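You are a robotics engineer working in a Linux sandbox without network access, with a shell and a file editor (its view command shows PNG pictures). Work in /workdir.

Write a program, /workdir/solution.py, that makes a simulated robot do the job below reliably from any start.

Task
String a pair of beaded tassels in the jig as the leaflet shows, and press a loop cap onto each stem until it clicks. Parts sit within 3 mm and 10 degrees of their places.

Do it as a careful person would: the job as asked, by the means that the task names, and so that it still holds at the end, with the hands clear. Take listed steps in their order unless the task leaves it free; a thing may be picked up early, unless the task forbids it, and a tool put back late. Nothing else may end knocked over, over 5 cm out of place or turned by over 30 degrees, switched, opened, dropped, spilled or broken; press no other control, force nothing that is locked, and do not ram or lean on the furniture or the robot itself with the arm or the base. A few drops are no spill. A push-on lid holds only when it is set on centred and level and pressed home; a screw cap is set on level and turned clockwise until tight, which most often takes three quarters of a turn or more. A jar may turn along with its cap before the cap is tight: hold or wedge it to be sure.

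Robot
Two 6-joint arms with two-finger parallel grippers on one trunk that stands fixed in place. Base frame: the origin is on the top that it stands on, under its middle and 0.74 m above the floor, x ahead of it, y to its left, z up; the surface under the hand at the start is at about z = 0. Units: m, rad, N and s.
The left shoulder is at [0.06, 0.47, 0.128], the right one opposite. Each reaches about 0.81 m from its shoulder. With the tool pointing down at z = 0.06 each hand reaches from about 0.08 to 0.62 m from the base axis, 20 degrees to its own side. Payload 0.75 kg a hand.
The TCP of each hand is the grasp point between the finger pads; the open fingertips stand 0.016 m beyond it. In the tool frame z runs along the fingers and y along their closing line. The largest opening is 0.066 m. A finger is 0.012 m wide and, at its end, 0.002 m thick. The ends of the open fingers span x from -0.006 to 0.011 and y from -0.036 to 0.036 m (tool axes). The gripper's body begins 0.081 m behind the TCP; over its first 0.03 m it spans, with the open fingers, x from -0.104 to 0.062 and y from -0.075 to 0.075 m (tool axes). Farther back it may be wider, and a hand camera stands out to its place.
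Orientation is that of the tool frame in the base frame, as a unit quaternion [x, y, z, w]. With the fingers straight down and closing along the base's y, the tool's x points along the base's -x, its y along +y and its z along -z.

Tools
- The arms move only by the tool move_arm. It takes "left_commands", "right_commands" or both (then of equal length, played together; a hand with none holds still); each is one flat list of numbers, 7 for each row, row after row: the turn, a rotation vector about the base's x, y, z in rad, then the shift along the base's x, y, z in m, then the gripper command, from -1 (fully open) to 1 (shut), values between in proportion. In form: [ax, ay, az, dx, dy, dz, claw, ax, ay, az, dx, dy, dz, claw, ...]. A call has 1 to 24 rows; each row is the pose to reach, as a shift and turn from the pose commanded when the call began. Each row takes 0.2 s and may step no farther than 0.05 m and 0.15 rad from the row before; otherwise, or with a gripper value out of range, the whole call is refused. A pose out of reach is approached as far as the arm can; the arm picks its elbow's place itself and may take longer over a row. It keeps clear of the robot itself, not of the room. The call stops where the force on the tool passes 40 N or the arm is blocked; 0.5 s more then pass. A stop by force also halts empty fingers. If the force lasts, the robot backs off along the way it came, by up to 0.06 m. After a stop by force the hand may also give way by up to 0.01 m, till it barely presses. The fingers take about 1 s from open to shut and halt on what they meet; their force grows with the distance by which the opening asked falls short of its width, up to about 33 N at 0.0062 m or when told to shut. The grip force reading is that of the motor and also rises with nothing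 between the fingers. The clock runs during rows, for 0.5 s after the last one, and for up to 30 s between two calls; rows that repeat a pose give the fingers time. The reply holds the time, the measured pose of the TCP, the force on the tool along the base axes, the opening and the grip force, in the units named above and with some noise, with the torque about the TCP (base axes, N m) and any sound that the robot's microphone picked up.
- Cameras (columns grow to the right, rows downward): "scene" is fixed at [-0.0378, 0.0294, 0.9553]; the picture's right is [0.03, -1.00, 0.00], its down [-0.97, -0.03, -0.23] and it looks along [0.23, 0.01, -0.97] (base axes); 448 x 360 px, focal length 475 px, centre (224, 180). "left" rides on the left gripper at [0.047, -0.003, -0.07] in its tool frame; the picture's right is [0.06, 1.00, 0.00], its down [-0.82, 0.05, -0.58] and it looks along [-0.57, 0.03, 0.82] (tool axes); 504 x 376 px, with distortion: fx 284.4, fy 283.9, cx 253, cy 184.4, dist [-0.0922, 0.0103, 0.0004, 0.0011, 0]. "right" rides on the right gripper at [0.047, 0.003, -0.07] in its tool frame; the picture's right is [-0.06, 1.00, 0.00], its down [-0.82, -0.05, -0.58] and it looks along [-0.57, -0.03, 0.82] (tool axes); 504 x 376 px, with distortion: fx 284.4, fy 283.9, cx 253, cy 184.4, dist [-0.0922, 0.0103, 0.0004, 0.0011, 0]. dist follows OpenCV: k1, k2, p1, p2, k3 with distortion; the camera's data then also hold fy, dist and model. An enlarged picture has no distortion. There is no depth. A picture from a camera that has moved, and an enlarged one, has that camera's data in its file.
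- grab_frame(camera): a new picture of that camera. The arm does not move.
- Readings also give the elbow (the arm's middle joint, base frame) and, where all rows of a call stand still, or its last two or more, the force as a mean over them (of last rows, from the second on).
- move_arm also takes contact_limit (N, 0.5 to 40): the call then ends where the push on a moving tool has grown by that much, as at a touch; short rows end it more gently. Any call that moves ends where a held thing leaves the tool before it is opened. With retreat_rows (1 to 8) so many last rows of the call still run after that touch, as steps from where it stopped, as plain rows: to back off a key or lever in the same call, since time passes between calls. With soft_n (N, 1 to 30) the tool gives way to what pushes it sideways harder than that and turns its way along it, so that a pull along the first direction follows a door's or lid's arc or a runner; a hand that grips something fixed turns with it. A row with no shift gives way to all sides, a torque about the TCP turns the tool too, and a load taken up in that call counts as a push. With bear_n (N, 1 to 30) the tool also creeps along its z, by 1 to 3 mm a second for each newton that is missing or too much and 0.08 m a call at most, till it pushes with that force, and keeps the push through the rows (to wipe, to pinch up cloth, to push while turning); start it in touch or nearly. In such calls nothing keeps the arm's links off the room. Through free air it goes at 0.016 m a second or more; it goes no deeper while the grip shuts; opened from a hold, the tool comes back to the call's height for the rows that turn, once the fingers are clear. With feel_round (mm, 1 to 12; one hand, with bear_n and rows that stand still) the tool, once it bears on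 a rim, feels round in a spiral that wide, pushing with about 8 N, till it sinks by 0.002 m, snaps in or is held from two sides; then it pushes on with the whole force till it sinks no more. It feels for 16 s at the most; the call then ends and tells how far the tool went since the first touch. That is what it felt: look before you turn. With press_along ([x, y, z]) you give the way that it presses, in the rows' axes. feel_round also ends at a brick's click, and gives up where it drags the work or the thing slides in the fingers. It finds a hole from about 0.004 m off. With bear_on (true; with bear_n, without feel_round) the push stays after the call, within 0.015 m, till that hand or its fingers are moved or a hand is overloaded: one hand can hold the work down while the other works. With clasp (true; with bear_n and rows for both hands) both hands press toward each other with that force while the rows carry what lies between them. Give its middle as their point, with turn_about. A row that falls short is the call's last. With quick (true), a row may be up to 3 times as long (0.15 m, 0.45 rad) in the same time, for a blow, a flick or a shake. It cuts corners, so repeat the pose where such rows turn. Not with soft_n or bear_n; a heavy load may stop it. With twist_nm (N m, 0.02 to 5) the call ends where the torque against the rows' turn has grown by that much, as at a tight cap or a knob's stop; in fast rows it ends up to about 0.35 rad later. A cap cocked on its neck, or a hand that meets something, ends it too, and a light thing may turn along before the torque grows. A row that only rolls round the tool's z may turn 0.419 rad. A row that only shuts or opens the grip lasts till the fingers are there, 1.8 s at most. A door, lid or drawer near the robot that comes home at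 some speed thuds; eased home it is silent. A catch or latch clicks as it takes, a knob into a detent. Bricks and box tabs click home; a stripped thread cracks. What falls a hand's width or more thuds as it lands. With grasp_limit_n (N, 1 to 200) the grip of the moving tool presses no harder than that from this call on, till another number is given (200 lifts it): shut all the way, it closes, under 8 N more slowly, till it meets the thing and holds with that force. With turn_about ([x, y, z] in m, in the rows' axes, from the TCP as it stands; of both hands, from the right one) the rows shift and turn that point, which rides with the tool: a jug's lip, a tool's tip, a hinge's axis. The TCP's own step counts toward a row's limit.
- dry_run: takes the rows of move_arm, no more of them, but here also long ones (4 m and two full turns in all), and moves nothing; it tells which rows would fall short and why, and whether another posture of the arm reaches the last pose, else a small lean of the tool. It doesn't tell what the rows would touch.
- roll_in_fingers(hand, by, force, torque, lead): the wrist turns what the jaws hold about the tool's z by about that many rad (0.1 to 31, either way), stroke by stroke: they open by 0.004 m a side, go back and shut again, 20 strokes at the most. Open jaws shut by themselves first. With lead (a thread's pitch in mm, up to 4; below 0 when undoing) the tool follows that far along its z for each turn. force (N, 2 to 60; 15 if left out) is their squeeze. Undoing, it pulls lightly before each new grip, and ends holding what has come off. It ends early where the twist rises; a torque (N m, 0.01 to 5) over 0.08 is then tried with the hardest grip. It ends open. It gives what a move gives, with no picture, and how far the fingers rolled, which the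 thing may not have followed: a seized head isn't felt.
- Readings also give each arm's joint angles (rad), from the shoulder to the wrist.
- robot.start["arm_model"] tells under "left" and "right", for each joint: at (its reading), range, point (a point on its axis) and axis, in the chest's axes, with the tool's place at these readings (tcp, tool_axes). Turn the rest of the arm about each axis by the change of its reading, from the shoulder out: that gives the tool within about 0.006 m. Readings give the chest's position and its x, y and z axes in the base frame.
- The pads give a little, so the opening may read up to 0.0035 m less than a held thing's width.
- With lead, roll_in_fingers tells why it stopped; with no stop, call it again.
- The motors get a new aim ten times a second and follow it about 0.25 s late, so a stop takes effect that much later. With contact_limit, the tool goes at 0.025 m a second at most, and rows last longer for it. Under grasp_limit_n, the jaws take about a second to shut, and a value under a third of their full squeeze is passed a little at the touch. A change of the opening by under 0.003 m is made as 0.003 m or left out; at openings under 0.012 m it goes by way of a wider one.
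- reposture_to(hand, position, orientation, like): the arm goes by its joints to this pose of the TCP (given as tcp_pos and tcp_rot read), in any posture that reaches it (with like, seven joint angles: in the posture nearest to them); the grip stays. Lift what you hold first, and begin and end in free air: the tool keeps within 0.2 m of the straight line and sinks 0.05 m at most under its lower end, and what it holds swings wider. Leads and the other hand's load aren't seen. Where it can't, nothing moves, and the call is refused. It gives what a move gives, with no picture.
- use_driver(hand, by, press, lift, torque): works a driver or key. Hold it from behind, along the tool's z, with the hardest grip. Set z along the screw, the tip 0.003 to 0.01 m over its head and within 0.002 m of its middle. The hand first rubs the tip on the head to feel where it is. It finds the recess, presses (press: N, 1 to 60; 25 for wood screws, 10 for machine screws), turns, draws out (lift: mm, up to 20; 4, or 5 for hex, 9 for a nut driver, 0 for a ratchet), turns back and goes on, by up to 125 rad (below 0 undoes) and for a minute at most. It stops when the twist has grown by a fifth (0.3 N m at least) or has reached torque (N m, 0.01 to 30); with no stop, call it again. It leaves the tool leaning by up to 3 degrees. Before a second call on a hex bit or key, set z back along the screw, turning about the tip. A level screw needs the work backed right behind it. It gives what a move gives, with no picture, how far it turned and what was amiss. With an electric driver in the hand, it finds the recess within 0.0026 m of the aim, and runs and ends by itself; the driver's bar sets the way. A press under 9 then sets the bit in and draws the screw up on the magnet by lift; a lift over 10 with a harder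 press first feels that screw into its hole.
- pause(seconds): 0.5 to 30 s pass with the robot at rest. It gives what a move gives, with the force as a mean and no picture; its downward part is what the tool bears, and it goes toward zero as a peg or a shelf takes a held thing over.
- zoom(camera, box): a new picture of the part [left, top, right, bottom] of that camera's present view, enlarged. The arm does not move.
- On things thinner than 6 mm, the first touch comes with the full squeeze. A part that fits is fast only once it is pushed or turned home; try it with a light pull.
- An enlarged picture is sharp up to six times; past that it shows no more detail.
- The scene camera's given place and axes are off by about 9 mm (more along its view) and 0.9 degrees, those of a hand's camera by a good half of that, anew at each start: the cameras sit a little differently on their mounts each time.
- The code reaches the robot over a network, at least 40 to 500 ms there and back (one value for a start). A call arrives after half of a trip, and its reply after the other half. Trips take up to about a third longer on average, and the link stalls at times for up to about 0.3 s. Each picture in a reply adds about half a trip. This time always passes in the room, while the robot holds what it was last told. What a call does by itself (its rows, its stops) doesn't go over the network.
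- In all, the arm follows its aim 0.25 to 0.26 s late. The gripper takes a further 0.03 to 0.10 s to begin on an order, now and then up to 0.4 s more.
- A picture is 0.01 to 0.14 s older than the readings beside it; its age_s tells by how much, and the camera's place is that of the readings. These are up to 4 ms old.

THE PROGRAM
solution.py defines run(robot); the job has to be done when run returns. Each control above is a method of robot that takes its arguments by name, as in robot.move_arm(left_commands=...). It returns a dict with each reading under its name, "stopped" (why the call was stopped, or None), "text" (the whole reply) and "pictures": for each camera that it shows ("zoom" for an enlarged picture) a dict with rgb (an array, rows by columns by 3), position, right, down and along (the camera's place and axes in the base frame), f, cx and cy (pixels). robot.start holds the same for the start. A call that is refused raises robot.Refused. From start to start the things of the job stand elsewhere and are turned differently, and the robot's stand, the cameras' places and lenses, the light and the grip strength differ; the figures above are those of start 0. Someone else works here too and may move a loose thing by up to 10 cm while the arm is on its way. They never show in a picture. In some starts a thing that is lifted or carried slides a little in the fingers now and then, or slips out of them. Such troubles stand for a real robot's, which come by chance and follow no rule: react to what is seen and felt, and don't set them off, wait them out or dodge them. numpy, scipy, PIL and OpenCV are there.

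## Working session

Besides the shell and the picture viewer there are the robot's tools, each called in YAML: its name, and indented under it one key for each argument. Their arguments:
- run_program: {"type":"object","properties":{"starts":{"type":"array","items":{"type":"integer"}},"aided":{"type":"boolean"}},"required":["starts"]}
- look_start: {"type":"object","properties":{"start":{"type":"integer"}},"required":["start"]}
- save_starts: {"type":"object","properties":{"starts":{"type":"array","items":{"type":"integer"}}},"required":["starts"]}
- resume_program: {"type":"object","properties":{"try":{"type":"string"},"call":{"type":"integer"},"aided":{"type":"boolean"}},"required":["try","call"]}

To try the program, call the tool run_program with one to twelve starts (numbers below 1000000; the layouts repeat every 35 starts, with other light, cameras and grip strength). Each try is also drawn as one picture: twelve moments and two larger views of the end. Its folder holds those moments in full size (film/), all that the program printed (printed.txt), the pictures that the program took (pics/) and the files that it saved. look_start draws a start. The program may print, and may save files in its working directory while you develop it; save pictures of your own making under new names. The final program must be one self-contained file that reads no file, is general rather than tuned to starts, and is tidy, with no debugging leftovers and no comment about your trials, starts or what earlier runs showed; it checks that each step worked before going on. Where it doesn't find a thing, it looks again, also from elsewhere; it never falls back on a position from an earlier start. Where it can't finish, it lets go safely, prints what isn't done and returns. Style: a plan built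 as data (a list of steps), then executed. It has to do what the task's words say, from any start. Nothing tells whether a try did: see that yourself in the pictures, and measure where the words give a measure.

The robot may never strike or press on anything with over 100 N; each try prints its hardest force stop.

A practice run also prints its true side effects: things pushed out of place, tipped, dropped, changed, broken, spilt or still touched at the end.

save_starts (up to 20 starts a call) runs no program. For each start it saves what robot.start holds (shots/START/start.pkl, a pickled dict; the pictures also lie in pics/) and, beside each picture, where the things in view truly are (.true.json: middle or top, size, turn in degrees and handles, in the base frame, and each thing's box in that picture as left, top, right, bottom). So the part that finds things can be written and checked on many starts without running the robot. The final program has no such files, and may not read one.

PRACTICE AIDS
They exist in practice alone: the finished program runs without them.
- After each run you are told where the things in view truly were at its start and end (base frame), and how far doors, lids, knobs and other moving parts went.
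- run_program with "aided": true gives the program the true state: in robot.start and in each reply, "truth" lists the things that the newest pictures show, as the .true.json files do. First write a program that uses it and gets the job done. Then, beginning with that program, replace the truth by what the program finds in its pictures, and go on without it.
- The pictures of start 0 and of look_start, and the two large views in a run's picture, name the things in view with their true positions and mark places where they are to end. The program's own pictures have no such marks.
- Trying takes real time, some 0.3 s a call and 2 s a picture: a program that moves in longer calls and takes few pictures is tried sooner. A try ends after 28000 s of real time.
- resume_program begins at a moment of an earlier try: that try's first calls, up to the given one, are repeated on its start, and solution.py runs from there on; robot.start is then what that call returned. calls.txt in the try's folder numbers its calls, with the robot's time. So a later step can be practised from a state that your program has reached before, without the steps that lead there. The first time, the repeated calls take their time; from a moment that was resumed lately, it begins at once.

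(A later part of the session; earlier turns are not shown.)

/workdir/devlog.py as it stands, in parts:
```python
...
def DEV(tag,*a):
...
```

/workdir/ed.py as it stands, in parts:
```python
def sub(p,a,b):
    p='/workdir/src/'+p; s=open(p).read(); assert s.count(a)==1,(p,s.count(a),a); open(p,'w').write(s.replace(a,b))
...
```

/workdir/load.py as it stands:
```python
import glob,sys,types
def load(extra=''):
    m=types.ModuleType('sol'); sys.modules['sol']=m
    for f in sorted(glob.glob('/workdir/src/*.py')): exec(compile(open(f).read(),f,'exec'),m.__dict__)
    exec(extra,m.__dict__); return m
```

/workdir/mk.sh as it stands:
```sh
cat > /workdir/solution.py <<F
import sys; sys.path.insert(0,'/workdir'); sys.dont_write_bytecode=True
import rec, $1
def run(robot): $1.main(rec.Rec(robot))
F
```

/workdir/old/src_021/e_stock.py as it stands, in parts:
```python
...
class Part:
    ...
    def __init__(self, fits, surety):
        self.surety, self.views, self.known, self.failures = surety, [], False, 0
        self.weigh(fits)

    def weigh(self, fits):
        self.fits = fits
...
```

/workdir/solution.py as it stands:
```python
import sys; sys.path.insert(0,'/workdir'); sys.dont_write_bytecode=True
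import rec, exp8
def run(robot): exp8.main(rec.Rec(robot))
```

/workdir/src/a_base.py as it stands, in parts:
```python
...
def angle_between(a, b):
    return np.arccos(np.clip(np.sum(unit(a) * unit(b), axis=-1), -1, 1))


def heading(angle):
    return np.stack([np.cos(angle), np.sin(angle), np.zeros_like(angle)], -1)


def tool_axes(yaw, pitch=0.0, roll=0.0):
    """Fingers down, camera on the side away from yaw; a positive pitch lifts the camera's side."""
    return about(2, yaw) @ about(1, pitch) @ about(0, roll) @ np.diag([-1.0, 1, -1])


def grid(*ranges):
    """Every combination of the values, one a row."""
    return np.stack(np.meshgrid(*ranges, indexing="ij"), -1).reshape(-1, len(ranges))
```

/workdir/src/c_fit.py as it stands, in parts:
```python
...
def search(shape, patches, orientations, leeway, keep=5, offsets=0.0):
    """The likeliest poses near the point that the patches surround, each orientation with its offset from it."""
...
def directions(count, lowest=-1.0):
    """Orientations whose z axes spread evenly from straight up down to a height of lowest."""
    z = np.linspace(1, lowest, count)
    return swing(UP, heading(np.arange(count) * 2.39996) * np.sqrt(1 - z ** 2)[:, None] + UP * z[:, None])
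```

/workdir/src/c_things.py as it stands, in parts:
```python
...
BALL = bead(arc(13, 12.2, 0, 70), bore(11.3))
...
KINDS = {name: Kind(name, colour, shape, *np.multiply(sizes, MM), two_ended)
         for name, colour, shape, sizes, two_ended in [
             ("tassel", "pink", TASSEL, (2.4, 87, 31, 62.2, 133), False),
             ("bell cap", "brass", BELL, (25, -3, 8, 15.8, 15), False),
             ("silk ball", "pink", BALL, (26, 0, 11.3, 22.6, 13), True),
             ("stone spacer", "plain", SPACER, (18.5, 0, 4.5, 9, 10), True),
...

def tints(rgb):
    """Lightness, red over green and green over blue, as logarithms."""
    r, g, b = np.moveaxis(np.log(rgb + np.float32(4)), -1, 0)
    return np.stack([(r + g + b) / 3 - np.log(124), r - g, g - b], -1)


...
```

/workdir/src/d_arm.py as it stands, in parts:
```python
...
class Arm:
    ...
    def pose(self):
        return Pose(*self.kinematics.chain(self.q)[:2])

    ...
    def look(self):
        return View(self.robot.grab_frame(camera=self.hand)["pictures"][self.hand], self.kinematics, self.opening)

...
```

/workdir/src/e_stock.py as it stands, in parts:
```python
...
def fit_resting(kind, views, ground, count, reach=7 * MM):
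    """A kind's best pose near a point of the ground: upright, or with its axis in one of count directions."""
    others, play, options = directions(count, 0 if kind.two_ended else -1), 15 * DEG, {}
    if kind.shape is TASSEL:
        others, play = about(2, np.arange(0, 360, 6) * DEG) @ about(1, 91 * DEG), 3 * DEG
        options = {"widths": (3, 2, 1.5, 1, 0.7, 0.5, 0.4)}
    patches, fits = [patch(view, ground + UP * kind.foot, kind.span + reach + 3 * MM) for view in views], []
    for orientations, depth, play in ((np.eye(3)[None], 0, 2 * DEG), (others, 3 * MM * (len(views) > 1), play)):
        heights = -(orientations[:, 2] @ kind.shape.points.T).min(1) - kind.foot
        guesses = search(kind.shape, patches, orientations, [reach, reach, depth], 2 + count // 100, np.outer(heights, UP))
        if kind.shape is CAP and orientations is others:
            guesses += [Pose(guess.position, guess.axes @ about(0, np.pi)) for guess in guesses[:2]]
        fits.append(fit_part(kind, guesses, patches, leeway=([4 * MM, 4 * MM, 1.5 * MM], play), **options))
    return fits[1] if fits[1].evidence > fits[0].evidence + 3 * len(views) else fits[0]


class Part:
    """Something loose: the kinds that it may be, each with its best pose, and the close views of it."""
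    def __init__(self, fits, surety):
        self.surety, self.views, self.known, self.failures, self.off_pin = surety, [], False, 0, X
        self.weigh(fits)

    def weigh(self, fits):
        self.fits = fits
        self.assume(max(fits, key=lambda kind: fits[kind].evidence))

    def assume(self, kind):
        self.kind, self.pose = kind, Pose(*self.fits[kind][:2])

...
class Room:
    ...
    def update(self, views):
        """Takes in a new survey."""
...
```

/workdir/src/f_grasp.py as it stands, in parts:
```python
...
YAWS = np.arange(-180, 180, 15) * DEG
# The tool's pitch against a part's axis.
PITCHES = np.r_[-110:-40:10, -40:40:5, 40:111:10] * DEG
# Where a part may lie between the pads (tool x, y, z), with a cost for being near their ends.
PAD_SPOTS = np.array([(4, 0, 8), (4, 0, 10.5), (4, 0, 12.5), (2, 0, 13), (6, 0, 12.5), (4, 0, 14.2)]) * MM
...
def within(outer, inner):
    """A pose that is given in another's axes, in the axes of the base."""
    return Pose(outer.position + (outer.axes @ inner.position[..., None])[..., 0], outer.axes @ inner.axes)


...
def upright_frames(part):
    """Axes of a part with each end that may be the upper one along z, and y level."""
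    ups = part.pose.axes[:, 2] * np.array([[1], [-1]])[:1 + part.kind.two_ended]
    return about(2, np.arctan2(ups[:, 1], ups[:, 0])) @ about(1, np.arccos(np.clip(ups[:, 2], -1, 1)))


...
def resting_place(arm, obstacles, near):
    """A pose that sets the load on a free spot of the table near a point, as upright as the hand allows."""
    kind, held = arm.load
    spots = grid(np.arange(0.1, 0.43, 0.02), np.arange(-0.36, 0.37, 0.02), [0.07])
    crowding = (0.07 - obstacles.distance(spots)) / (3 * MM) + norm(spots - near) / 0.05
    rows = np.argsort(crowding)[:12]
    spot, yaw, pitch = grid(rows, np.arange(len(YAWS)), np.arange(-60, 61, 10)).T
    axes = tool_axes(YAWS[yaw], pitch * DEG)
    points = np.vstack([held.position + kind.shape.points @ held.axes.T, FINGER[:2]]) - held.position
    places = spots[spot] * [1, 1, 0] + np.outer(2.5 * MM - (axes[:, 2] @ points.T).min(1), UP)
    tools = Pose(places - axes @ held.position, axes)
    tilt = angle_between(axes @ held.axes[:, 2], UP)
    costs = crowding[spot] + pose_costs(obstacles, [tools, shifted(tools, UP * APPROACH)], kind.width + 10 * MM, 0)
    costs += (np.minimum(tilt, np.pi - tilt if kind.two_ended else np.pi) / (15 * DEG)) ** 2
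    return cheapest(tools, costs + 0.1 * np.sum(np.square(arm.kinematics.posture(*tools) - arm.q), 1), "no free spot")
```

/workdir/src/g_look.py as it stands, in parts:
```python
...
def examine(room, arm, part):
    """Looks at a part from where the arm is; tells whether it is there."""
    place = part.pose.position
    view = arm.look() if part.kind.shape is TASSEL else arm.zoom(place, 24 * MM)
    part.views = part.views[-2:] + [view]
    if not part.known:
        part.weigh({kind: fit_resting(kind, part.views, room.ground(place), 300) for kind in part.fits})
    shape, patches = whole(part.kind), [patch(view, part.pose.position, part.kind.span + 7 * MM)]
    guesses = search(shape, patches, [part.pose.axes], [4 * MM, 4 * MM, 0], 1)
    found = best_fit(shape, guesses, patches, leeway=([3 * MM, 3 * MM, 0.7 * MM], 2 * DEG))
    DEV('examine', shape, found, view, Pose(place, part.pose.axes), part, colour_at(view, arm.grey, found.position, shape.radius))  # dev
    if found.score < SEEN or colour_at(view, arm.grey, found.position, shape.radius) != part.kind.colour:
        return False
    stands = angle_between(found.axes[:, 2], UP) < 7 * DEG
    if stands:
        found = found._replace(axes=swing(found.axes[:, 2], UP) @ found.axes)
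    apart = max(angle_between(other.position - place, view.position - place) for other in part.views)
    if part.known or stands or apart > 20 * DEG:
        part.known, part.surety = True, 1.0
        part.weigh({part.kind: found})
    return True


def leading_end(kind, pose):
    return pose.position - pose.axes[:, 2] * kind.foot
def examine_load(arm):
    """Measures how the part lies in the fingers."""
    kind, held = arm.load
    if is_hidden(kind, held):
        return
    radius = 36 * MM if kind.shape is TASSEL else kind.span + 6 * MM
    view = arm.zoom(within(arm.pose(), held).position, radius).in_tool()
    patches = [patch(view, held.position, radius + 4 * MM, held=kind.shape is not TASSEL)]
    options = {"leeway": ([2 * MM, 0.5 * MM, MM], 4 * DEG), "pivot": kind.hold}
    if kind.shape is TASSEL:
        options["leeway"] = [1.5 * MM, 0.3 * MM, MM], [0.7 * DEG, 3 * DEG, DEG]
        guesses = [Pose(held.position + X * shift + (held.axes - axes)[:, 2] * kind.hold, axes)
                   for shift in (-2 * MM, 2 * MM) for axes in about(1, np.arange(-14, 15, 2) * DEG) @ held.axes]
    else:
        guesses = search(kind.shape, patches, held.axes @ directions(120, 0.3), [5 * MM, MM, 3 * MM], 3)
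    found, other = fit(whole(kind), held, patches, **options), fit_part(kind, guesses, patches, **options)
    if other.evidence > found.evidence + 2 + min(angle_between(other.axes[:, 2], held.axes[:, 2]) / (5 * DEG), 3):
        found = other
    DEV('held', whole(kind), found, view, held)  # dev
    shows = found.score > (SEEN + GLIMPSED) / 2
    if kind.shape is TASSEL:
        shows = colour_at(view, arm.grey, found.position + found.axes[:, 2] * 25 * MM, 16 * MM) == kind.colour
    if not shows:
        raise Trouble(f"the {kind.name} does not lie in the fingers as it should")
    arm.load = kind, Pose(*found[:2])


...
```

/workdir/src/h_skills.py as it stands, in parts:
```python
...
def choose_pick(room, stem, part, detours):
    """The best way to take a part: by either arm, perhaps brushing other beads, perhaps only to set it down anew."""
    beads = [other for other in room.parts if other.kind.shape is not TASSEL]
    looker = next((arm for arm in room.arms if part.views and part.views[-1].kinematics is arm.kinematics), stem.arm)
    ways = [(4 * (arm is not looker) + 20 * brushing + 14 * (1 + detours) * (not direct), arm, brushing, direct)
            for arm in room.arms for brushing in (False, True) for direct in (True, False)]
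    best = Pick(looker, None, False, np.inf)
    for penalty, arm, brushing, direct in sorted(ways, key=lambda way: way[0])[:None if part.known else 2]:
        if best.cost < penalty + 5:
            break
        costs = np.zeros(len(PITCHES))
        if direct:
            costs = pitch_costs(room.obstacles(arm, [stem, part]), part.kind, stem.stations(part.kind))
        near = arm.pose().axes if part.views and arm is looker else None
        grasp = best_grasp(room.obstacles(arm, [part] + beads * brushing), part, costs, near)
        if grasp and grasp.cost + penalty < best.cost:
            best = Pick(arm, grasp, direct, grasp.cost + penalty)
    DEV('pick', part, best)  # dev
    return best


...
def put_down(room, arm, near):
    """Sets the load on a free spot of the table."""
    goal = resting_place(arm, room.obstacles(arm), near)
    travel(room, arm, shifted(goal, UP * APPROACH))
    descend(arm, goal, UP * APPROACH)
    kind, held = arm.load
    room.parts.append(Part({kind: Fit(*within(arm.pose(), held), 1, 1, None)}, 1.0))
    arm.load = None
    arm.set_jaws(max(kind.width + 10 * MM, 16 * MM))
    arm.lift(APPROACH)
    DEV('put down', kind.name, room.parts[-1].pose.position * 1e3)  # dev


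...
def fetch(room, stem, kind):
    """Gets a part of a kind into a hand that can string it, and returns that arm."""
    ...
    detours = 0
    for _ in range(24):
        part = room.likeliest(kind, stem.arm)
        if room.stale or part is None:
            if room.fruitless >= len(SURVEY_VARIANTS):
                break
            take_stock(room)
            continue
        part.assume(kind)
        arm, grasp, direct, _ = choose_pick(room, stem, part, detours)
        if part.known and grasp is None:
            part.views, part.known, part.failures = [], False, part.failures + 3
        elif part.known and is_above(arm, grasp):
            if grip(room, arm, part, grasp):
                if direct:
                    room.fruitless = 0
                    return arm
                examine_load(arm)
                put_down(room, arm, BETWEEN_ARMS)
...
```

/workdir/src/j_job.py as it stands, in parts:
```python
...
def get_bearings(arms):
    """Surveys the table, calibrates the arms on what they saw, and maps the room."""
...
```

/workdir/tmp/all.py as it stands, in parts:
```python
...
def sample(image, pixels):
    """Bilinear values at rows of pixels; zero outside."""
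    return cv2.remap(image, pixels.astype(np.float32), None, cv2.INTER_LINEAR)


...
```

View /workdir/tmp/m.png

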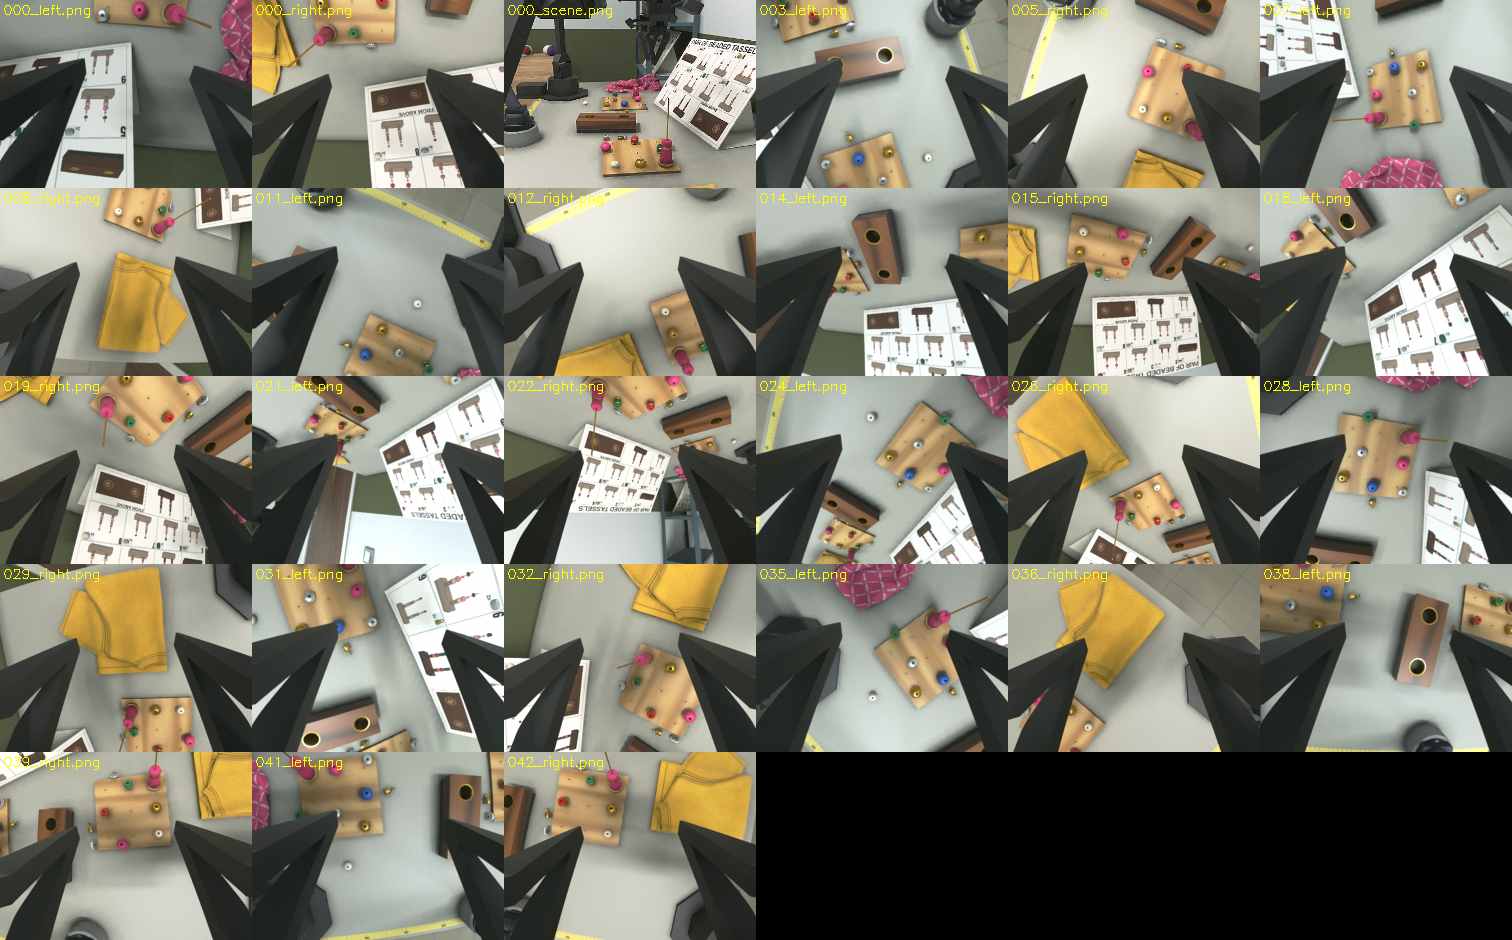

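```bash
cd /workdir && cp -r src old/src_before_turn && cat > tmp/e.py <<'E'
import ed
ed.sub('e_stock.py',"""        guesses = search(kind.shape, patches, orientations, [reach, reach, depth], 2 + count // 100, np.outer(heights, UP))
""","""        keep = 2 + count // (15 if kind.two_ended else 100)
        guesses = search(kind.shape, patches, orientations, [reach, reach, depth], keep, np.outer(heights, UP))
""")
ed.sub('g_look.py',"""held.axes @ directions(120, 0.3), [5 * MM, MM, 3 * MM], 3)""","""held.axes @ directions(120, 0.3), [5 * MM, MM, 3 * MM], 3 + 9 * kind.two_ended)""")
ed.sub('c_things.py',"""def tints(rgb):""",'''def shows_flat(view, ball):
    """Tells whether a view shows the rim of a silk ball's flat underside on the end that a pose has up."""
    spokes = heading(np.arange(192) * 2 * np.pi / 192)[:, None] * np.arange(4.9, 7.45, 0.1)[:, None] * MM
    pixels = view.pixels(ball.position + (spokes + UP * KINDS["silk ball"].foot) @ ball.axes.T)
    tones = np.log(sample(np.float32(view.rgb).mean(2), pixels) + 25).reshape(16, 12, -1).mean(1)
    tones = ndimage.uniform_filter1d(tones, 3)
    steps = tones[:, 12:-6] - tones[:, 6:-12] - (tones[:, 18:] - tones[:, :-18]) / 3
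    return np.median(np.abs(steps), 0).max() > 0.022


def tints(rgb):''')
ed.sub('e_stock.py',"""        self.surety, self.views, self.known, self.failures, self.off_pin = surety, [], False, 0, X
""","""        self.surety, self.views, self.known, self.failures = surety, [], False, 0
        # Where it lies from the nearest pin, and which way its upper end points if its outline does not tell.
        self.off_pin, self.upper = X, 0 * X
""")
ed.sub('f_grasp.py',"""    ups = part.pose.axes[:, 2] * np.array([[1], [-1]])[:1 + part.kind.two_ended]
""","""    ups = part.pose.axes[:, 2] * np.array([[1], [-1]])[:1 + part.kind.two_ended]
    ups = ups[ups @ part.upper >= 0]
""")
ed.sub('f_grasp.py',"""PITCHES = np.r_[-110:-40:10, -40:40:5, 40:111:10] * DEG
""","""PITCHES = np.r_[-110:-40:10, -40:40:5, 40:121:10, 128, 132, 136, -142, -146, -150] * DEG
# The tool's pitches at which its body stays off the table.
LEANS = np.array([-54, 40]) * DEG
""")
ed.sub('h_skills.py',"""        costs = np.zeros(len(PITCHES))
""","""        costs = ((PITCHES - np.clip(PITCHES, *LEANS)) / (20 * DEG)) ** 2
""")
ed.sub('f_grasp.py',"""np.arange(-60, 61, 10)).T
    axes = tool_axes(YAWS[yaw], pitch * DEG)""","""np.linspace(*LEANS, 19)).T
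    spot, axes = spot.astype(int), tool_axes(yaw, pitch)""")
ed.sub('f_grasp.py',"""grid(rows, np.arange(len(YAWS)), np.linspace""","""grid(rows, YAWS, np.linspace""")
ed.sub('f_grasp.py',"""np.pi - tilt if kind.two_ended else np.pi)""","""np.pi - tilt if kind.two_ended and kind.shape is not BALL else np.pi)""")
ed.sub('g_look.py',"""        part.known, part.surety = True, 1.0
        part.weigh({part.kind: found})
""","""        part.known, part.surety = True, 1.0
        part.weigh({part.kind: found})
        if shape is BALL and angle_between(found.axes[:, 2], view.position - place) < 45 * DEG:
            part.upper = found.axes[:, 2] * (-1 if shows_flat(view, found) else 1)
            DEV('upper', part.upper)  # dev
""")
ed.sub('h_skills.py',"""    room.parts.append(Part({kind: Fit(*within(arm.pose(), held), 1, 1, None)}, 1.0))
    arm.load = None
""","""    part, arm.load = Part({kind: Fit(*within(arm.pose(), held), 1, 1, None)}, 1.0), None
    part.upper = part.pose.axes[:, 2] * (kind.shape is BALL)
    room.parts.append(part)
""")
ed.sub('h_skills.py',"""        part.assume(kind)
        arm, grasp""","""        part.assume(kind)
        part.upper = part.upper * (detours < 2)
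        arm, grasp""")
ed.sub('h_skills.py',"""room.parts[-1].pose.position * 1e3)  # dev""","""part.pose.position * 1e3, angle_between(part.pose.axes[:, 2], UP) / DEG)  # dev""")
E
PYTHONPATH=. python3 tmp/e.py && cat exp8.py && cat t_st.py | head -30 && cat > tmp/t.py <<'E'
from vw import *
D=pickle.load(open('tmp/balls.pkl','rb'))
for x in D:
    r=shows_flat(x[5],Fit(*x[4]))
    if r or x[3] is None or x[3]>10: print(x[:4],r,angle_between(Fit(*x[4]).axes[:,2],x[5].position-Fit(*x[4]).position)/DEG)
print(np.sort([angle_between(Fit(*x[4]).axes[:,2],x[5].position-Fit(*x[4]).position)/DEG for x in D]).round())
E
PYTHONPATH=.:$PYTHONPATH python3 tmp/t.py
```

```text
from load import load
S=load(); import devlog,glob
from sol import *
def show(robot,arm,tag):
    F=robot.last[arm.hand+'_contact_force']; arm.look()
    T=robot.last.get('truth',[])
    print(tag,F,round(arm.opening*1e3,1),[(t['name'][:9],t['centre'],t['tilt'],t['yaw']) for t in T if t['centre'][1]>.2 and ('silk' in t['name'] or 'pearl' in t['name'] or 'drum' in t['name'])])
def main(robot):
    devlog.ST['robot']=robot
    room=devlog.restore(glob.glob('/workdir/runs/023_start69*')[0]+'/state4.pkl')
    for part in room.parts: part.off_pin = min((part.pose.position - room.pins()) * [1, 1, 0], key=norm, default=X)
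    push=Arm.glide
    def p2(s,*a): r=push(s,*a); show(robot,s,str(r)); return r
    Arm.glide=p2
    arm=fetch(room,room.stems[0],KINDS['silk ball']); show(robot,arm,'up'); examine_load(arm)
from load import load
S=load(); from sol import *
import devlog,glob,types
def state(run,i):
    devlog.ST['robot']=types.SimpleNamespace(start={},n=0,clock=0); devlog.ST['f']=open('/dev/null','w')
    return devlog.restore(glob.glob(f'/workdir/runs/{run}*')[0]+f'/state{i}.pkl')
('021_start51', 36, 'examine', 180) True 11.534197445888204
('021_start61', 35, 'examine', 180) True 7.691018361244404
('022_start40', 9, 'examine', None) False 82.86502338317672
('022_start43', 9, 'examine', None) False 98.77214243550506
('022_start44', 36, 'examine', 180) True 19.910106719730912
('022_start49', 33, 'examine', 180) True 12.664990181929628
('022_start51', 1, 'examine', None) False 88.2961360983552
('022_start51', 35, 'examine', 180) True 6.066128504252661
[ 2.  3.  3.  5.  6.  6.  6.  6.  7.  7.  7.  8.  8.  8.  9. 10. 10. 10. 10. 10. 12. 12. 13. 15. 15. 16. 17. 17. 17. 18. 18. 18. 18. 18. 18. 18. 18. 18. 18. 19. 19. 20. 20. 20. 20. 20. 20. 20. 20.
 21. 21. 21. 22. 22. 22. 22. 23. 23. 23. 23. 23. 23. 23. 24. 24. 24. 24. 25. 26. 40. 83. 88. 99.]
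```

```bash
cd /workdir && cat > exp9.py <<'E'
from load import load
S=load(); import devlog,glob,time,sol
from sol import *
def show(robot,arm,tag):
    arm.look(); T=robot.last.get('truth',[])
    devlog.out(tag,[(t['name'][:9],t['centre'],t['tilt']) for t in T if 'silk' in t['name']])
def main(robot):
    devlog.ST.update(robot=robot,n=0,t0=time.time(),troubles=0); devlog.ST.pop('f',None)
    room=get_bearings([Arm(robot,hand) for hand in HANDS])
    pd=sol.put_down
    def p2(room,arm,near):
        pd(room,arm,near); show(robot,arm,'after'); robot.pause(seconds=2); show(robot,arm,'later')
    sol.put_down=p2
    ball=KINDS['silk ball']
    for stem in room.stems: stem.strung=[KINDS['tassel'],KINDS['bell cap']]
    low=min((p for p in room.parts if ball in p.fits and p.kind is ball),key=lambda p:p.pose.position[2])
    room.likeliest=lambda kind,arm: min((p for p in room.parts if p.kind is ball),key=lambda p:p.pose.position[2],default=None)
    stem=room.stems[int(low.pose.position[1]<0)]
    try:
        arm=fetch(room,stem,ball); examine_load(arm); show(robot,arm,'held')
    except Trouble as t: devlog.out('TROUBLE',t)
E
sh mk.sh exp9
```

```text
(no output)
```

run_program:
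  starts: [0,9,14,16,26]
  aided: true

```text
start 0: the program ran to its end; ended at 143 s after 70 calls; force stops 0; side effects: tassel ball is still touched; picture: runs/034_start0/film.png
truly, at the start (base frame, m): tassel jig middle [0.235, -0.016, 0.021], turned -4.0 degrees; pink tassel middle [0.309, 0.311, 0.09], turned 90.0 degrees; brass bell cap middle [0.163, 0.329, 0.013], turned 24.0 degrees; pink silk ball middle [0.125, 0.253, 0.012], turned -116.0 degrees; stone spacer middle [0.209, 0.268, 0.013], turned -146.0 degrees; green drum bead middle [0.17, 0.157, 0.011], turned 159.0 degrees; stone spacer middle [0.343, 0.215, 0.008], turned -29.0 degrees; pearl bead middle [0.253, 0.255, 0.015], turned 90.0 degrees; pink tassel middle [0.309, -0.231, 0.09], turned 90.0 degrees; brass bell cap middle [0.253, -0.231, 0.016], turned 90.0 degrees; pink silk ball middle [0.231, -0.189, 0.02], turned 3.0 degrees; stone spacer middle [0.175, -0.163, 0.013], turned -82.0 degrees; green drum bead middle [0.313, -0.151, 0.019], turned 27.0 degrees; stone spacer middle [0.161, -0.247, 0.005], turned 127.0 degrees; pearl bead middle [0.197, -0.231, 0.015], turned 90.0 degrees; brass loop cap middle [0.131, 0.203, 0.007], turned 16.0 degrees
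truly, at the end (base frame, m): tassel jig middle [0.235, -0.016, 0.021], turned -4.0 degrees; brass bell cap middle [0.163, 0.329, 0.013], turned 24.0 degrees; pink silk ball middle [0.24, 0.096, 0.045], turned -74.0 degrees; stone spacer middle [0.209, 0.268, 0.013], turned -146.0 degrees; green drum bead middle [0.17, 0.157, 0.011], turned 159.0 degrees; pearl bead middle [0.253, 0.255, 0.015], turned 90.0 degrees; pink tassel middle [0.309, -0.231, 0.09], turned 90.0 degrees; brass bell cap middle [0.253, -0.231, 0.016], turned 90.0 degrees; pink silk ball middle [0.231, -0.189, 0.02], turned 3.0 degrees; stone spacer middle [0.175, -0.163, 0.013], turned -82.0 degrees; green drum bead middle [0.313, -0.151, 0.019], turned 27.0 degrees; stone spacer middle [0.161, -0.247, 0.005], turned 127.0 degrees; pearl bead middle [0.197, -0.231, 0.015], turned 90.0 degrees; brass loop cap middle [0.131, 0.203, 0.007], turned 16.0 degrees; brass loop cap middle [0.238, -0.077, 0.006], turned 44.0 degrees; blue silk ball middle [0.253, 0.199, 0.02], turned 90.0 degrees

start 9: the program ran to its end; ended at 163 s after 75 calls; force stops 0; side effects: tassel ball is still touched; picture: runs/034_start9/film.png
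truly, at the start (base frame, m): tassel jig middle [0.326, 0.074, 0.021], turned -23.0 degrees; pink tassel middle [0.359, 0.361, 0.09], turned 90.0 degrees; brass bell cap middle [0.303, 0.361, 0.016], turned 90.0 degrees; pink silk ball middle [0.424, 0.306, 0.012], turned 118.0 degrees; stone spacer middle [0.125, 0.343, 0.005], turned 121.0 degrees; green drum bead middle [0.249, 0.374, 0.019], turned 162.0 degrees; stone spacer middle [0.359, 0.249, 0.013], turned 90.0 degrees; pink tassel middle [0.359, -0.168, 0.09], turned 95.0 degrees; brass bell cap middle [0.289, -0.19, 0.016], turned 171.0 degrees; pink silk ball middle [0.283, -0.115, 0.02], turned 156.0 degrees; stone spacer middle [0.238, -0.065, 0.013], turned 95.0 degrees; green drum bead middle [0.354, -0.112, 0.019], turned 95.0 degrees; stone spacer middle [0.35, -0.056, 0.013], turned 95.0 degrees; pearl bead middle [0.248, -0.177, 0.015], turned 95.0 degrees; brass loop cap middle [0.354, 0.194, 0.007], turned -44.0 degrees; brass loop cap middle [0.325, -0.132, 0.015], turned -163.0 degrees
truly, at the end (base frame, m): tassel jig middle [0.326, 0.074, 0.021], turned -23.0 degrees; pink tassel middle [0.359, 0.361, 0.09], turned 90.0 degrees; brass bell cap middle [0.303, 0.361, 0.016], turned 90.0 degrees; pink silk ball middle [0.179, -0.016, 0.043], turned 169.0 degrees; stone spacer middle [0.125, 0.343, 0.005], turned 121.0 degrees; green drum bead middle [0.249, 0.374, 0.019], turned 162.0 degrees; pearl bead middle [0.185, 0.322, 0.007], turned 61.0 degrees; pink tassel middle [0.359, -0.168, 0.09], turned 95.0 degrees; brass bell cap middle [0.289, -0.19, 0.016], turned 171.0 degrees; pink silk ball middle [0.283, -0.115, 0.02], turned 156.0 degrees; stone spacer middle [0.238, -0.065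, 0.013], turned 95.0 degrees; green drum bead middle [0.354, -0.112, 0.019], turned 95.0 degrees; stone spacer middle [0.35, -0.056, 0.013], turned 95.0 degrees; pearl bead middle [0.248, -0.177, 0.015], turned 95.0 degrees; brass loop cap middle [0.325, -0.132, 0.015], turned -163.0 degrees; red drum bead middle [0.294, -0.061, 0.019], turned 95.0 degrees

start 14: the program ran to its end; ended at 152 s after 75 calls; force stops 0; side effects: tassel ball is still touched; picture: runs/034_start14/film.png
truly, at the start (base frame, m): tassel jig middle [0.253, -0.076, 0.021], turned -86.0 degrees; pink tassel middle [0.359, 0.211, 0.09], turned 90.0 degrees; brass bell cap middle [0.273, 0.231, 0.016], turned 179.0 degrees; pink silk ball middle [0.372, 0.032, 0.012], turned -25.0 degrees; stone spacer middle [0.23, 0.169, 0.013], turned 72.0 degrees; green drum bead middle [0.204, 0.223, 0.01], turned -90.0 degrees; stone spacer middle [0.385, 0.117, 0.013], turned -64.0 degrees; pearl bead middle [0.303, 0.155, 0.015], turned 90.0 degrees; pink tassel middle [0.359, -0.331, 0.09], turned 90.0 degrees; brass bell cap middle [0.303, -0.331, 0.016], turned 90.0 degrees; pink silk ball middle [0.247, -0.275, 0.02], turned 90.0 degrees; stone spacer middle [0.285, -0.273, 0.013], turned 92.0 degrees; green drum bead middle [0.381, -0.283, 0.019], turned -42.0 degrees; stone spacer middle [0.395, -0.187, 0.005], turned -9.0 degrees; pearl bead middle [0.195, -0.353, 0.007], turned 170.0 degrees; brass loop cap middle [0.286, 0.056, 0.007], turned -146.0 degrees
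truly, at the end (base frame, m): tassel jig middle [0.253, -0.076, 0.021], turned -86.0 degrees; pink tassel middle [0.359, 0.211, 0.09], turned 90.0 degrees; brass bell cap middle [0.273, 0.231, 0.016], turned 179.0 degrees; pink silk ball middle [0.14, -0.002, 0.043], turned -65.0 degrees; stone spacer middle [0.23, 0.169, 0.013], turned 72.0 degrees; green drum bead middle [0.204, 0.223, 0.01], turned -90.0 degrees; stone spacer middle [0.385, 0.117, 0.013], turned -64.0 degrees; pearl bead middle [0.303, 0.155, 0.015], turned 90.0 degrees; pink tassel middle [0.359, -0.331, 0.09], turned 90.0 degrees; brass bell cap middle [0.303, -0.331, 0.016], turned 90.0 degrees; pink silk ball middle [0.247, -0.275, 0.02], turned 90.0 degrees; green drum bead middle [0.381, -0.283, 0.019], turned -42.0 degrees; stone spacer middle [0.395, -0.187, 0.005], turned -9.0 degrees; pearl bead middle [0.195, -0.353, 0.007], turned 170.0 degrees; brass loop cap middle [0.286, 0.056, 0.007], turned -146.0 degrees; brass loop cap middle [0.237, -0.309, 0.015], turned 57.0 degrees

start 16: the program ran to its end; ended at 154 s after 72 calls; force stops 0; side effects: tassel ball is still touched; picture: runs/034_start16/film.png
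truly, at the start (base frame, m): tassel jig middle [0.321, -0.06, 0.021], turned 179.0 degrees; pink tassel middle [0.359, 0.261, 0.09], turned 90.0 degrees; brass bell cap middle [0.303, 0.261, 0.016], turned 90.0 degrees; stone spacer middle [0.247, 0.205, 0.013], turned 90.0 degrees; green drum bead middle [0.266, 0.278, 0.019], turned 81.0 degrees; stone spacer middle [0.359, 0.149, 0.013], turned 90.0 degrees; pink tassel middle [0.359, -0.281, 0.09], turned 90.0 degrees; brass bell cap middle [0.303, -0.281, 0.016], turned 90.0 degrees; pink silk ball middle [0.233, -0.223, 0.02], turned 87.0 degrees; stone spacer middle [0.309, -0.21, 0.013], turned -175.0 degrees; green drum bead middle [0.375, -0.188, 0.019], turned 8.0 degrees; stone spacer middle [0.388, -0.133, 0.005], turned 125.0 degrees; pearl bead middle [0.247, -0.281, 0.015], turned 90.0 degrees; brass loop cap middle [0.233, 0.115, 0.01], turned -108.0 degrees; brass loop cap middle [0.229, -0.111, 0.007], turned -79.0 degrees; blue silk ball middle [0.303, 0.149, 0.02], turned 90.0 degrees
truly, at the end (base frame, m): tassel jig middle [0.321, -0.06, 0.021], turned 179.0 degrees; pink tassel middle [0.359, 0.261, 0.09], turned 90.0 degrees; brass bell cap middle [0.303, 0.261, 0.016], turned 90.0 degrees; pink silk ball middle [0.18, -0.003, 0.044], turned -88.0 degrees; stone spacer middle [0.247, 0.205, 0.013], turned 90.0 degrees; green drum bead middle [0.266, 0.278, 0.019], turned 81.0 degrees; stone spacer middle [0.359, 0.149, 0.013], turned 90.0 degrees; pink tassel middle [0.359, -0.281, 0.09], turned 90.0 degrees; brass bell cap middle [0.303, -0.281, 0.016], turned 90.0 degrees; pink silk ball middle [0.233, -0.223, 0.02], turned 87.0 degrees; stone spacer middle [0.309, -0.21, 0.013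], turned -175.0 degrees; green drum bead middle [0.375, -0.188, 0.019], turned 8.0 degrees; stone spacer middle [0.388, -0.133, 0.005], turned 125.0 degrees; pearl bead middle [0.247, -0.281, 0.015], turned 90.0 degrees; brass loop cap middle [0.233, 0.115, 0.01], turned -108.0 degrees; brass loop cap middle [0.229, -0.111, 0.007], turned -79.0 degrees

start 26: the program ran to its end; ended at 174 s after 78 calls; force stops 0; side effects: tassel ball is still touched; picture: runs/034_start26/film.png
truly, at the start (base frame, m): tassel jig middle [0.25, 0.014, 0.021], turned -36.0 degrees; pink tassel middle [0.309, 0.261, 0.09], turned 90.0 degrees; brass bell cap middle [0.281, 0.203, 0.016], turned 150.0 degrees; pink silk ball middle [0.378, 0.211, 0.012], turned 65.0 degrees; stone spacer middle [0.199, 0.218, 0.013], turned 14.0 degrees; green drum bead middle [0.211, 0.274, 0.019], turned 108.0 degrees; stone spacer middle [0.262, 0.297, 0.005], turned 180.0 degrees; pearl bead middle [0.162, 0.241, 0.007], turned -171.0 degrees; pink tassel middle [0.309, -0.281, 0.09], turned 90.0 degrees; brass bell cap middle [0.265, -0.316, 0.013], turned 23.0 degrees; pink silk ball middle [0.22, -0.229, 0.02], turned 0.0 degrees; stone spacer middle [0.197, -0.169, 0.013], turned 90.0 degrees; green drum bead middle [0.309, -0.225, 0.019], turned 90.0 degrees; stone spacer middle [0.309, -0.169, 0.013], turned 90.0 degrees; pearl bead middle [0.141, -0.209, 0.007], turned 20.0 degrees; brass loop cap middle [0.212, 0.119, 0.011], turned -100.0 degrees
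truly, at the end (base frame, m): tassel jig middle [0.25, 0.014, 0.021], turned -36.0 degrees; pink tassel middle [0.309, 0.261, 0.09], turned 90.0 degrees; brass bell cap middle [0.281, 0.203, 0.016], turned 150.0 degrees; pink silk ball middle [0.202, -0.104, 0.045], turned -158.0 degrees; stone spacer middle [0.199, 0.218, 0.013], turned 14.0 degrees; green drum bead middle [0.211, 0.274, 0.019], turned 108.0 degrees; stone spacer middle [0.262, 0.297, 0.005], turned 180.0 degrees; pearl bead middle [0.162, 0.241, 0.007], turned -171.0 degrees; pink tassel middle [0.309, -0.281, 0.09], turned 90.0 degrees; pink silk ball middle [0.22, -0.229, 0.02], turned 0.0 degrees; stone spacer middle [0.197, -0.169, 0.013], turned 90.0 degrees; green drum bead middle [0.309, -0.225, 0.019], turned 90.0 degrees; pearl bead middle [0.141, -0.209, 0.007], turned 20.0 degrees; brass loop cap middle [0.212, 0.119, 0.011], turned -100.0 degrees; red drum bead middle [0.253, -0.169, 0.019], turned 90.0 degrees; bead board middle [0.253, -0.225, 0.008], turned -90.0 degrees
```

```bash
cd /workdir && for s in 0 9 14 16 26; do echo == $s; grep -v 'stock\|cal' runs/034_start$s/dev.txt | cut -c1-200; done
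```

```text
== 0
[40 49s 213r] pick silk ball [122.9 254.    9.7] known False left direct True cost 0.9
[42 82s 243r] examine silk ball #1 0.72 at [123.1 253.9  11.6] moved [ 0.2 -0.1  1.9]  tilt 0 [('silk', 1, -1, 0, 180)] {'tasse': -1, 'silk ': 50} 1  pink
[42 82s 243r] upper [-0.  0. -1.]
[42 82s 244r] pick silk ball [123.1 253.9  11.6] known True left direct False cost 37.7
[44 87s 250r] examine silk ball #2 0.80 at [123.  254.   11.1] moved [-0.1  0.1 -0.5]  tilt 0 [('silk', 1, -1, 1, 180)] {'silk ': 46} 2  pink
[44 87s 250r] upper [ 0.  0. -1.]
[44 87s 251r] pick silk ball [123.  254.   11.1] known True left direct False cost 35.5
[46 92s 254r] grasp miss [ 0.5 -0.1  0.4] cost 21.5 jaws 37 tilt 38 pitch -142 spot [ 4.   0.  10.5]
[47 94s 256r] shut opening 24.4 force 26.2 
[49 95s 260r] held silk ball #3 0.72 at [ 3.2 -0.2 10.9] moved [-0.6 -0.9  0.1] turned 0 pitch -142 roll 0 
[54 109s 280r] put down silk ball [240.1 100.3  14.8] 88.23684966697314
[55 109s 281r] after [('pink silk', [0.24, 0.098, 0.013], 81), ('pink silk', [0.231, -0.189, 0.02], 0)]
[57 112s 285r] later [('pink silk', [0.24, 0.098, 0.013], 81), ('pink silk', [0.231, -0.189, 0.02], 0)]
[57 112s 285r] pick silk ball [240.1 100.3  14.8] known False left direct True cost 2.7
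[60 123s 301r] examine silk ball #4 0.77 at [239.3  98.6  12.9] moved [-0.8 -1.6 -1.9]  tilt 83 [('silk', 0, 0, 0, 81)] {'silk ': 48} 1  pink
[60 123s 301r] pick silk ball [239.2  98.6  12.8] known False left direct True cost 2.6
[62 128s 310r] examine silk ball #5 0.67 at [239.5  98.2  14.6] moved [ 0.3 -0.4  1.7]  tilt 81 [('silk', 0, 0, -2, 81)] {'silk ': 78} 2  pink
[62 128s 310r] pick silk ball [239.5  98.2  14.6] known True left direct True cost 3.9
[66 139s 320r] grasp miss [-0.8  0.4  0.1] cost 3.9 jaws 37 tilt 11 pitch 70 spot [4. 0. 8.]
[67 140s 322r] shut opening 24.5 force 26.2 
[69 142s 326r] held silk ball #6 0.69 at [ 4.3 -0.1  9.3] moved [-0.6 -0.4  1.1] turned 1 pitch 70 roll -1 
[70 142s 328r] held [('pink silk', [0.24, 0.096, 0.045], 81), ('pink silk', [0.231, -0.189, 0.02], 0)]
== 9
[40 54s 213r] pick silk ball [429.9 302.8   9.3] known False left direct True cost 0.9
[42 87s 242r] examine silk ball #1 0.76 at [428.7 302.7  10.3] moved [-1.3 -0.1  1. ]  tilt 0 [('silk', -1, 0, 2, 180)] {'tasse': -2, 'silk ': 51} 1  pink
[42 87s 242r] upper [-0.  0. -1.]
[42 87s 243r] pick silk ball [428.7 302.7  10.3] known True left direct False cost 37.9
[44 96s 253r] examine silk ball #2 0.76 at [429.3 303.9  10.7] moved [0.7 1.2 0.4]  tilt 0 [('silk', -2, -1, 1, 180)] {'silk ': 50} 2  pink
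[44 96s 253r] upper [ 0.  0. -1.]
[44 96s 254r] pick silk ball [429.3 303.9  10.7] known True left direct False cost 35.3
[47 102s 258r] grasp miss [ 1.2 -0.7 -0.2] cost 21.3 jaws 37 tilt 38 pitch -142 spot [ 4.   0.  10.5]
[48 104s 259r] shut opening 24.4 force 29.3 
[50 105s 263r] held silk ball #3 0.73 at [ 2.3 -0.1  9.2] moved [-1.9  1.7 -1.2] turned 1 pitch -143 roll -1 
[58 125s 292r] put down silk ball [180.3 -20.3  15.2] 88.65763101535873
[59 125s 293r] after [('pink silk', [0.178, -0.017, 0.013], 81), ('pink silk', [0.283, -0.115, 0.02], 0)]
[61 129s 297r] later [('pink silk', [0.178, -0.017, 0.013], 81), ('pink silk', [0.283, -0.115, 0.02], 0)]
[61 129s 298r] pick silk ball [180.3 -20.3  15.2] known False left direct True cost 3.4
[64 140s 312r] examine silk ball #4 0.77 at [181.8 -19.5  12.4] moved [ 1.5  0.8 -2.8]  tilt 82 [('silk', 0, 0, 1, 81)] {'silk ': 48} 1  pink
[64 140s 313r] pick silk ball [181.8 -19.5  12.4] known False left direct True cost 3.4
[66 145s 323r] examine silk ball #5 0.65 at [180.3 -19.1  13.9] moved [-1.5  0.4  1.5]  tilt 82 [('silk', 1, -1, -1, 81)] {'silk ': 79} 2  pink
[66 145s 323r] pick silk ball [180.3 -19.1  13.9] known True left direct True cost 5.6
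[68 152s 330r] examine silk ball #6 0.77 at [181.6 -20.   13.5] moved [ 1.2 -1.  -0.4]  tilt 81 [('silk', 0, 0, 0, 81)] {'silk ': 33} 3  pink
[68 152s 330r] pick silk ball [181.6 -20.   13.5] known True left direct True cost 3.1
[71 158s 335r] grasp miss [ 0.1  0.  -0.2] cost 3.1 jaws 37 tilt 11 pitch 70 spot [4. 0. 8.]
[72 159s 337r] shut opening 24.4 force 29.1 
[74 161s 340r] held silk ball #7 0.67 at [3.5 0.  8.4] moved [-0.3  0.3  0.5] turned 1 pitch 70 roll -1 
[75 161s 343r] held [('pink silk', [0.179, -0.016, 0.043], 82), ('pink silk', [0.283, -0.115, 0.02], 0)]
== 14
[40 43s 174r] pick silk ball [374.2  27.7   7.5] known False left direct True cost 2.0
[42 77s 209r] examine silk ball #1 0.73 at [372.5  29.2  11.4] moved [-1.7  1.5  3.9]  tilt 0 [('silk', 0, 1, 1, 180)] {'tasse': -5, 'silk ': 46} 1  pink
[42 77s 209r] upper [ 0.  0. -1.]
[42 77s 210r] pick silk ball [372.5  29.2  11.4] known True left direct False cost 37.8
[45 95s 236r] examine silk ball #2 0.73 at [373.6  29.5  11.1] moved [ 1.1  0.3 -0.3]  tilt 0 [('silk', -2, 1, 1, 180)] {'silk ': 45} 2  pink
[45 95s 236r] upper [-0.  0. -1.]
[45 95s 237r] pick silk ball [373.6  29.5  11.1] known True left direct False cost 35.6
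[48 101s 242r] grasp miss [-0.6  0.7  0.1] cost 21.6 jaws 37 tilt 38 pitch -142 spot [ 4.   0.  10.5]
[49 102s 243r] shut opening 24.4 force 28.3 
[51 103s 248r] held silk ball #3 0.71 at [ 2.8  0.1 10.1] moved [-2.1 -0.2 -0.9] turned 0 pitch -142 roll 0 
[59 119s 269r] put down silk ball [139.2  -0.9  15.3] 87.9299518077467
[60 119s 271r] after [('pink silk', [0.14, 0.0, 0.013], 81), ('pink silk', [0.247, -0.275, 0.02], 0)]
[62 122s 274r] later [('pink silk', [0.14, 0.0, 0.013], 81), ('pink silk', [0.247, -0.275, 0.02], 0)]
[62 122s 274r] pick silk ball [139.2  -0.9  15.3] known False left direct True cost 6.1
[65 130s 284r] examine silk ball #4 0.77 at [140.   -0.6  14. ] moved [ 0.8  0.3 -1.3]  tilt 81 [('silk', 0, -1, -1, 81)] {'silk ': 44} 1  pink
[65 130s 284r] pick silk ball [140.   -0.8  14.1] known False left direct True cost 5.4
[67 136s 295r] examine silk ball #5 0.73 at [140.4   1.8  14.5] moved [0.4 2.6 0.3]  tilt 82 [('silk', 0, -4, -1, 81)] {'silk ': 68} 2  pink
[67 136s 296r] pick silk ball [140.4   1.8  14.5] known True left direct True cost 7.7
[69 145s 304r] examine silk ball #6 0.67 at [139.9  -0.4  14.9] moved [-0.6 -2.2  0.4]  tilt 80 [('silk', 0, -2, -2, 81)] {'silk ': 31} 3  pink
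[69 145s 304r] pick silk ball [139.9  -0.4  14.9] known True left direct True cost 5.2
[71 148s 307r] grasp miss [ 0.5 -0.1  0.7] cost 5.2 jaws 37 tilt 10 pitch 90 spot [4. 0. 8.]
[72 149s 308r] shut opening 24.4 force 28.2 
[74 151s 312r] held silk ball #7 0.67 at [ 3.4 -0.1  8.5] moved [-0.5 -0.   0.7] turned 1 pitch 90 roll 1 
[75 151s 314r] held [('pink silk', [0.14, -0.002, 0.043], 82), ('pink silk', [0.247, -0.275, 0.02], 0)]
== 16
[40 54s 196r] pick silk ball [201.7 329.2   8.7] known False left direct True cost 1.9
[42 87s 224r] examine silk ball #1 0.78 at [201.2 329.3  10.5] moved [-0.4  0.1  1.8]  tilt 0 [('silk', -1, -2, 1, 180)] {'tasse': -7, 'silk ': 50} 1  pink
[42 87s 224r] upper [ 0.  0. -1.]
[42 87s 225r] pick silk ball [201.2 329.3  10.5] known True left direct False cost 37.8
[44 95s 233r] examine silk ball #2 0.69 at [202.1 329.6  10.7] moved [0.8 0.3 0.1]  tilt 0 [('silk', -2, -2, 1, 180)] {'silk ': 52} 2  pink
[44 95s 233r] upper [-0.  0. -1.]
[44 95s 234r] pick silk ball [202.1 329.6  10.7] known True left direct False cost 35.5
[46 100s 238r] grasp miss [-0.4 -1.2  0.2] cost 21.5 jaws 37 tilt 38 pitch -142 spot [ 4.   0.  10.5]
[47 102s 240r] shut opening 24.5 force 26.3 
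[49 103s 244r] held silk ball #3 0.67 at [ 4.1  0.2 10.5] moved [-1.  -0.2 -0.3] turned 1 pitch -142 roll 1 
[55 119s 265r] put down silk ball [179.6  -0.2  16.1] 87.8360306022235
[56 119s 267r] after [('pink silk', [0.179, 0.0, 0.013], 81), ('pink silk', [0.233, -0.223, 0.02], 0)]
[58 122s 271r] later [('pink silk', [0.179, 0.0, 0.013], 81), ('pink silk', [0.233, -0.223, 0.02], 0)]
[58 122s 271r] pick silk ball [179.6  -0.2  16.1] known False left direct True cost 3.2
[61 132s 283r] examine silk ball #4 0.76 at [180.5   0.4  13.4] moved [ 0.9  0.6 -2.7]  tilt 81 [('silk', 2, -1, 0, 81)] {'silk ': 46} 1  pink
[61 132s 283r] pick silk ball [180.5   0.4  13.4] known False left direct True cost 3.1
[63 137s 292r] examine silk ball #5 0.64 at [180.3   1.4  14.4] moved [-0.2  1.1  1. ]  tilt 80 [('silk', 2, -2, -1, 81)] {'silk ': 73} 2  pink
[63 137s 292r] pick silk ball [180.3   1.4  14.4] known True left direct True cost 5.4
[65 143s 299r] examine silk ball #6 0.70 at [180.1   0.2  14. ] moved [-0.1 -1.2 -0.4]  tilt 81 [('silk', 2, -1, -1, 81)] {'silk ': 32} 3  pink
[65 143s 299r] pick silk ball [180.1   0.2  14. ] known True left direct True cost 2.9
[68 149s 304r] grasp miss [ 0.8 -0.1 -0.6] cost 2.9 jaws 37 tilt 11 pitch 70 spot [4. 0. 8.]
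[69 150s 306r] shut opening 24.5 force 25.3 
[71 152s 310r] held silk ball #7 0.63 at [3.6 0.3 9.3] moved [-0.6 -0.5  0.9] turned 1 pitch 70 roll -1 
[72 152s 313r] held [('pink silk', [0.18, -0.003, 0.043], 82), ('pink silk', [0.233, -0.223, 0.02], 0)]
== 26
[40 49s 195r] pick silk ball [381.8 216.5   7.7] known False left direct True cost 25.0
[42 84s 229r] examine silk ball #1 0.68 at [381.7 216.6   9.6] moved [-0.1  0.1  1.9]  tilt 1 [('silk', -1, -1, 2, 180)] {'tasse': -3, 'silk ': 46} 1  pink
[42 84s 229r] upper [-0.  0. -1.]
[42 84s 231r] pick silk ball [381.7 216.6   9.6] known True left direct False cost inf
[42 84s 231r] pick silk ball [381.7 216.6   9.6] known False left direct False cost inf
[44 90s 239r] examine silk ball #2 0.74 at [381.7 216.4   9.6] moved [-0.  -0.2  0. ]  tilt 1 [('silk', -1, -1, 2, 180)] {'silk ': 52} 1  pink
[44 90s 239r] upper [-0.  0. -1.]
[44 90s 241r] pick silk ball [381.7 216.4   9.6] known True left direct False cost 67.6
[47 104s 259r] examine silk ball #3 0.72 at [378.7 214.6   9.9] moved [-3.  -1.8  0.2]  tilt 1 [('silk', 2, 1, 2, 180)] {'silk ': 49} 2  pink
[47 104s 260r] pick silk ball [378.7 214.6   9.9] known True left direct False cost 53.8
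[49 109s 265r] grasp miss [ 0.2  0.5 -0.6] cost 39.8 jaws 31 tilt 44 pitch 136 spot [ 4.   0.  14.2]
[50 110s 267r] shut opening 24.4 force 27.9 
[52 111s 271r] held silk ball #4 0.73 at [ 3.6  0.1 12.1] moved [ 0.   0.7 -1.1] turned 0 pitch 136 roll 0 
[60 132s 304r] put down silk ball [199.7 -99.1  15.5] 96.36972305378285
[61 132s 305r] after [('pink silk', [0.204, -0.104, 0.013], 99), ('pink silk', [0.22, -0.229, 0.02], 0)]
[63 135s 309r] later [('pink silk', [0.204, -0.104, 0.013], 99), ('pink silk', [0.22, -0.229, 0.02], 0)]
[63 135s 310r] pick silk ball [199.7 -99.1  15.5] known False right direct True cost 7.7
[67 154s 336r] examine silk ball #5 0.70 at [ 205.5 -101.9   14.1] moved [ 5.8 -2.8 -1.4]  tilt 80 [('silk', 1, 3, -1, 99)] {'silk ': 40} 1  pink
[67 154s 336r] pick silk ball [ 205.4 -101.9   14.1] known False right direct True cost 4.1
[69 159s 344r] examine silk ball #6 0.73 at [ 205.5 -101.2   14.8] moved [0.1 0.7 0.7]  tilt 100 [('silk', 1, 2, -2, 99)] {'silk ': 73} 2  pink
[69 159s 344r] pick silk ball [ 205.5 -101.2   14.8] known True right direct True cost 6.5
[71 164s 350r] examine silk ball #7 0.73 at [ 205.5 -102.    14.2] moved [ 0.  -0.9 -0.6]  tilt 99 [('silk', 1, 3, -1, 99)] {'silk ': 31} 3  pink
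[71 164s 350r] pick silk ball [ 205.5 -102.    14.2] known True right direct True cost 4.0
[74 169s 356r] grasp miss [-0.1  0.1  0.4] cost 4.0 jaws 37 tilt 29 pitch 70 spot [4. 0. 8.]
[75 170s 357r] shut opening 24.4 force 27.7 
[77 172s 361r] held silk ball #8 0.72 at [ 3.1 -0.2  8.6] moved [ 0.2 -0.1  0.9] turned 2 pitch 69 roll 1 
[78 172s 364r] held [('pink silk', [0.202, -0.104, 0.045], 99), ('pink silk', [0.22, -0.229, 0.02], 0)]
```

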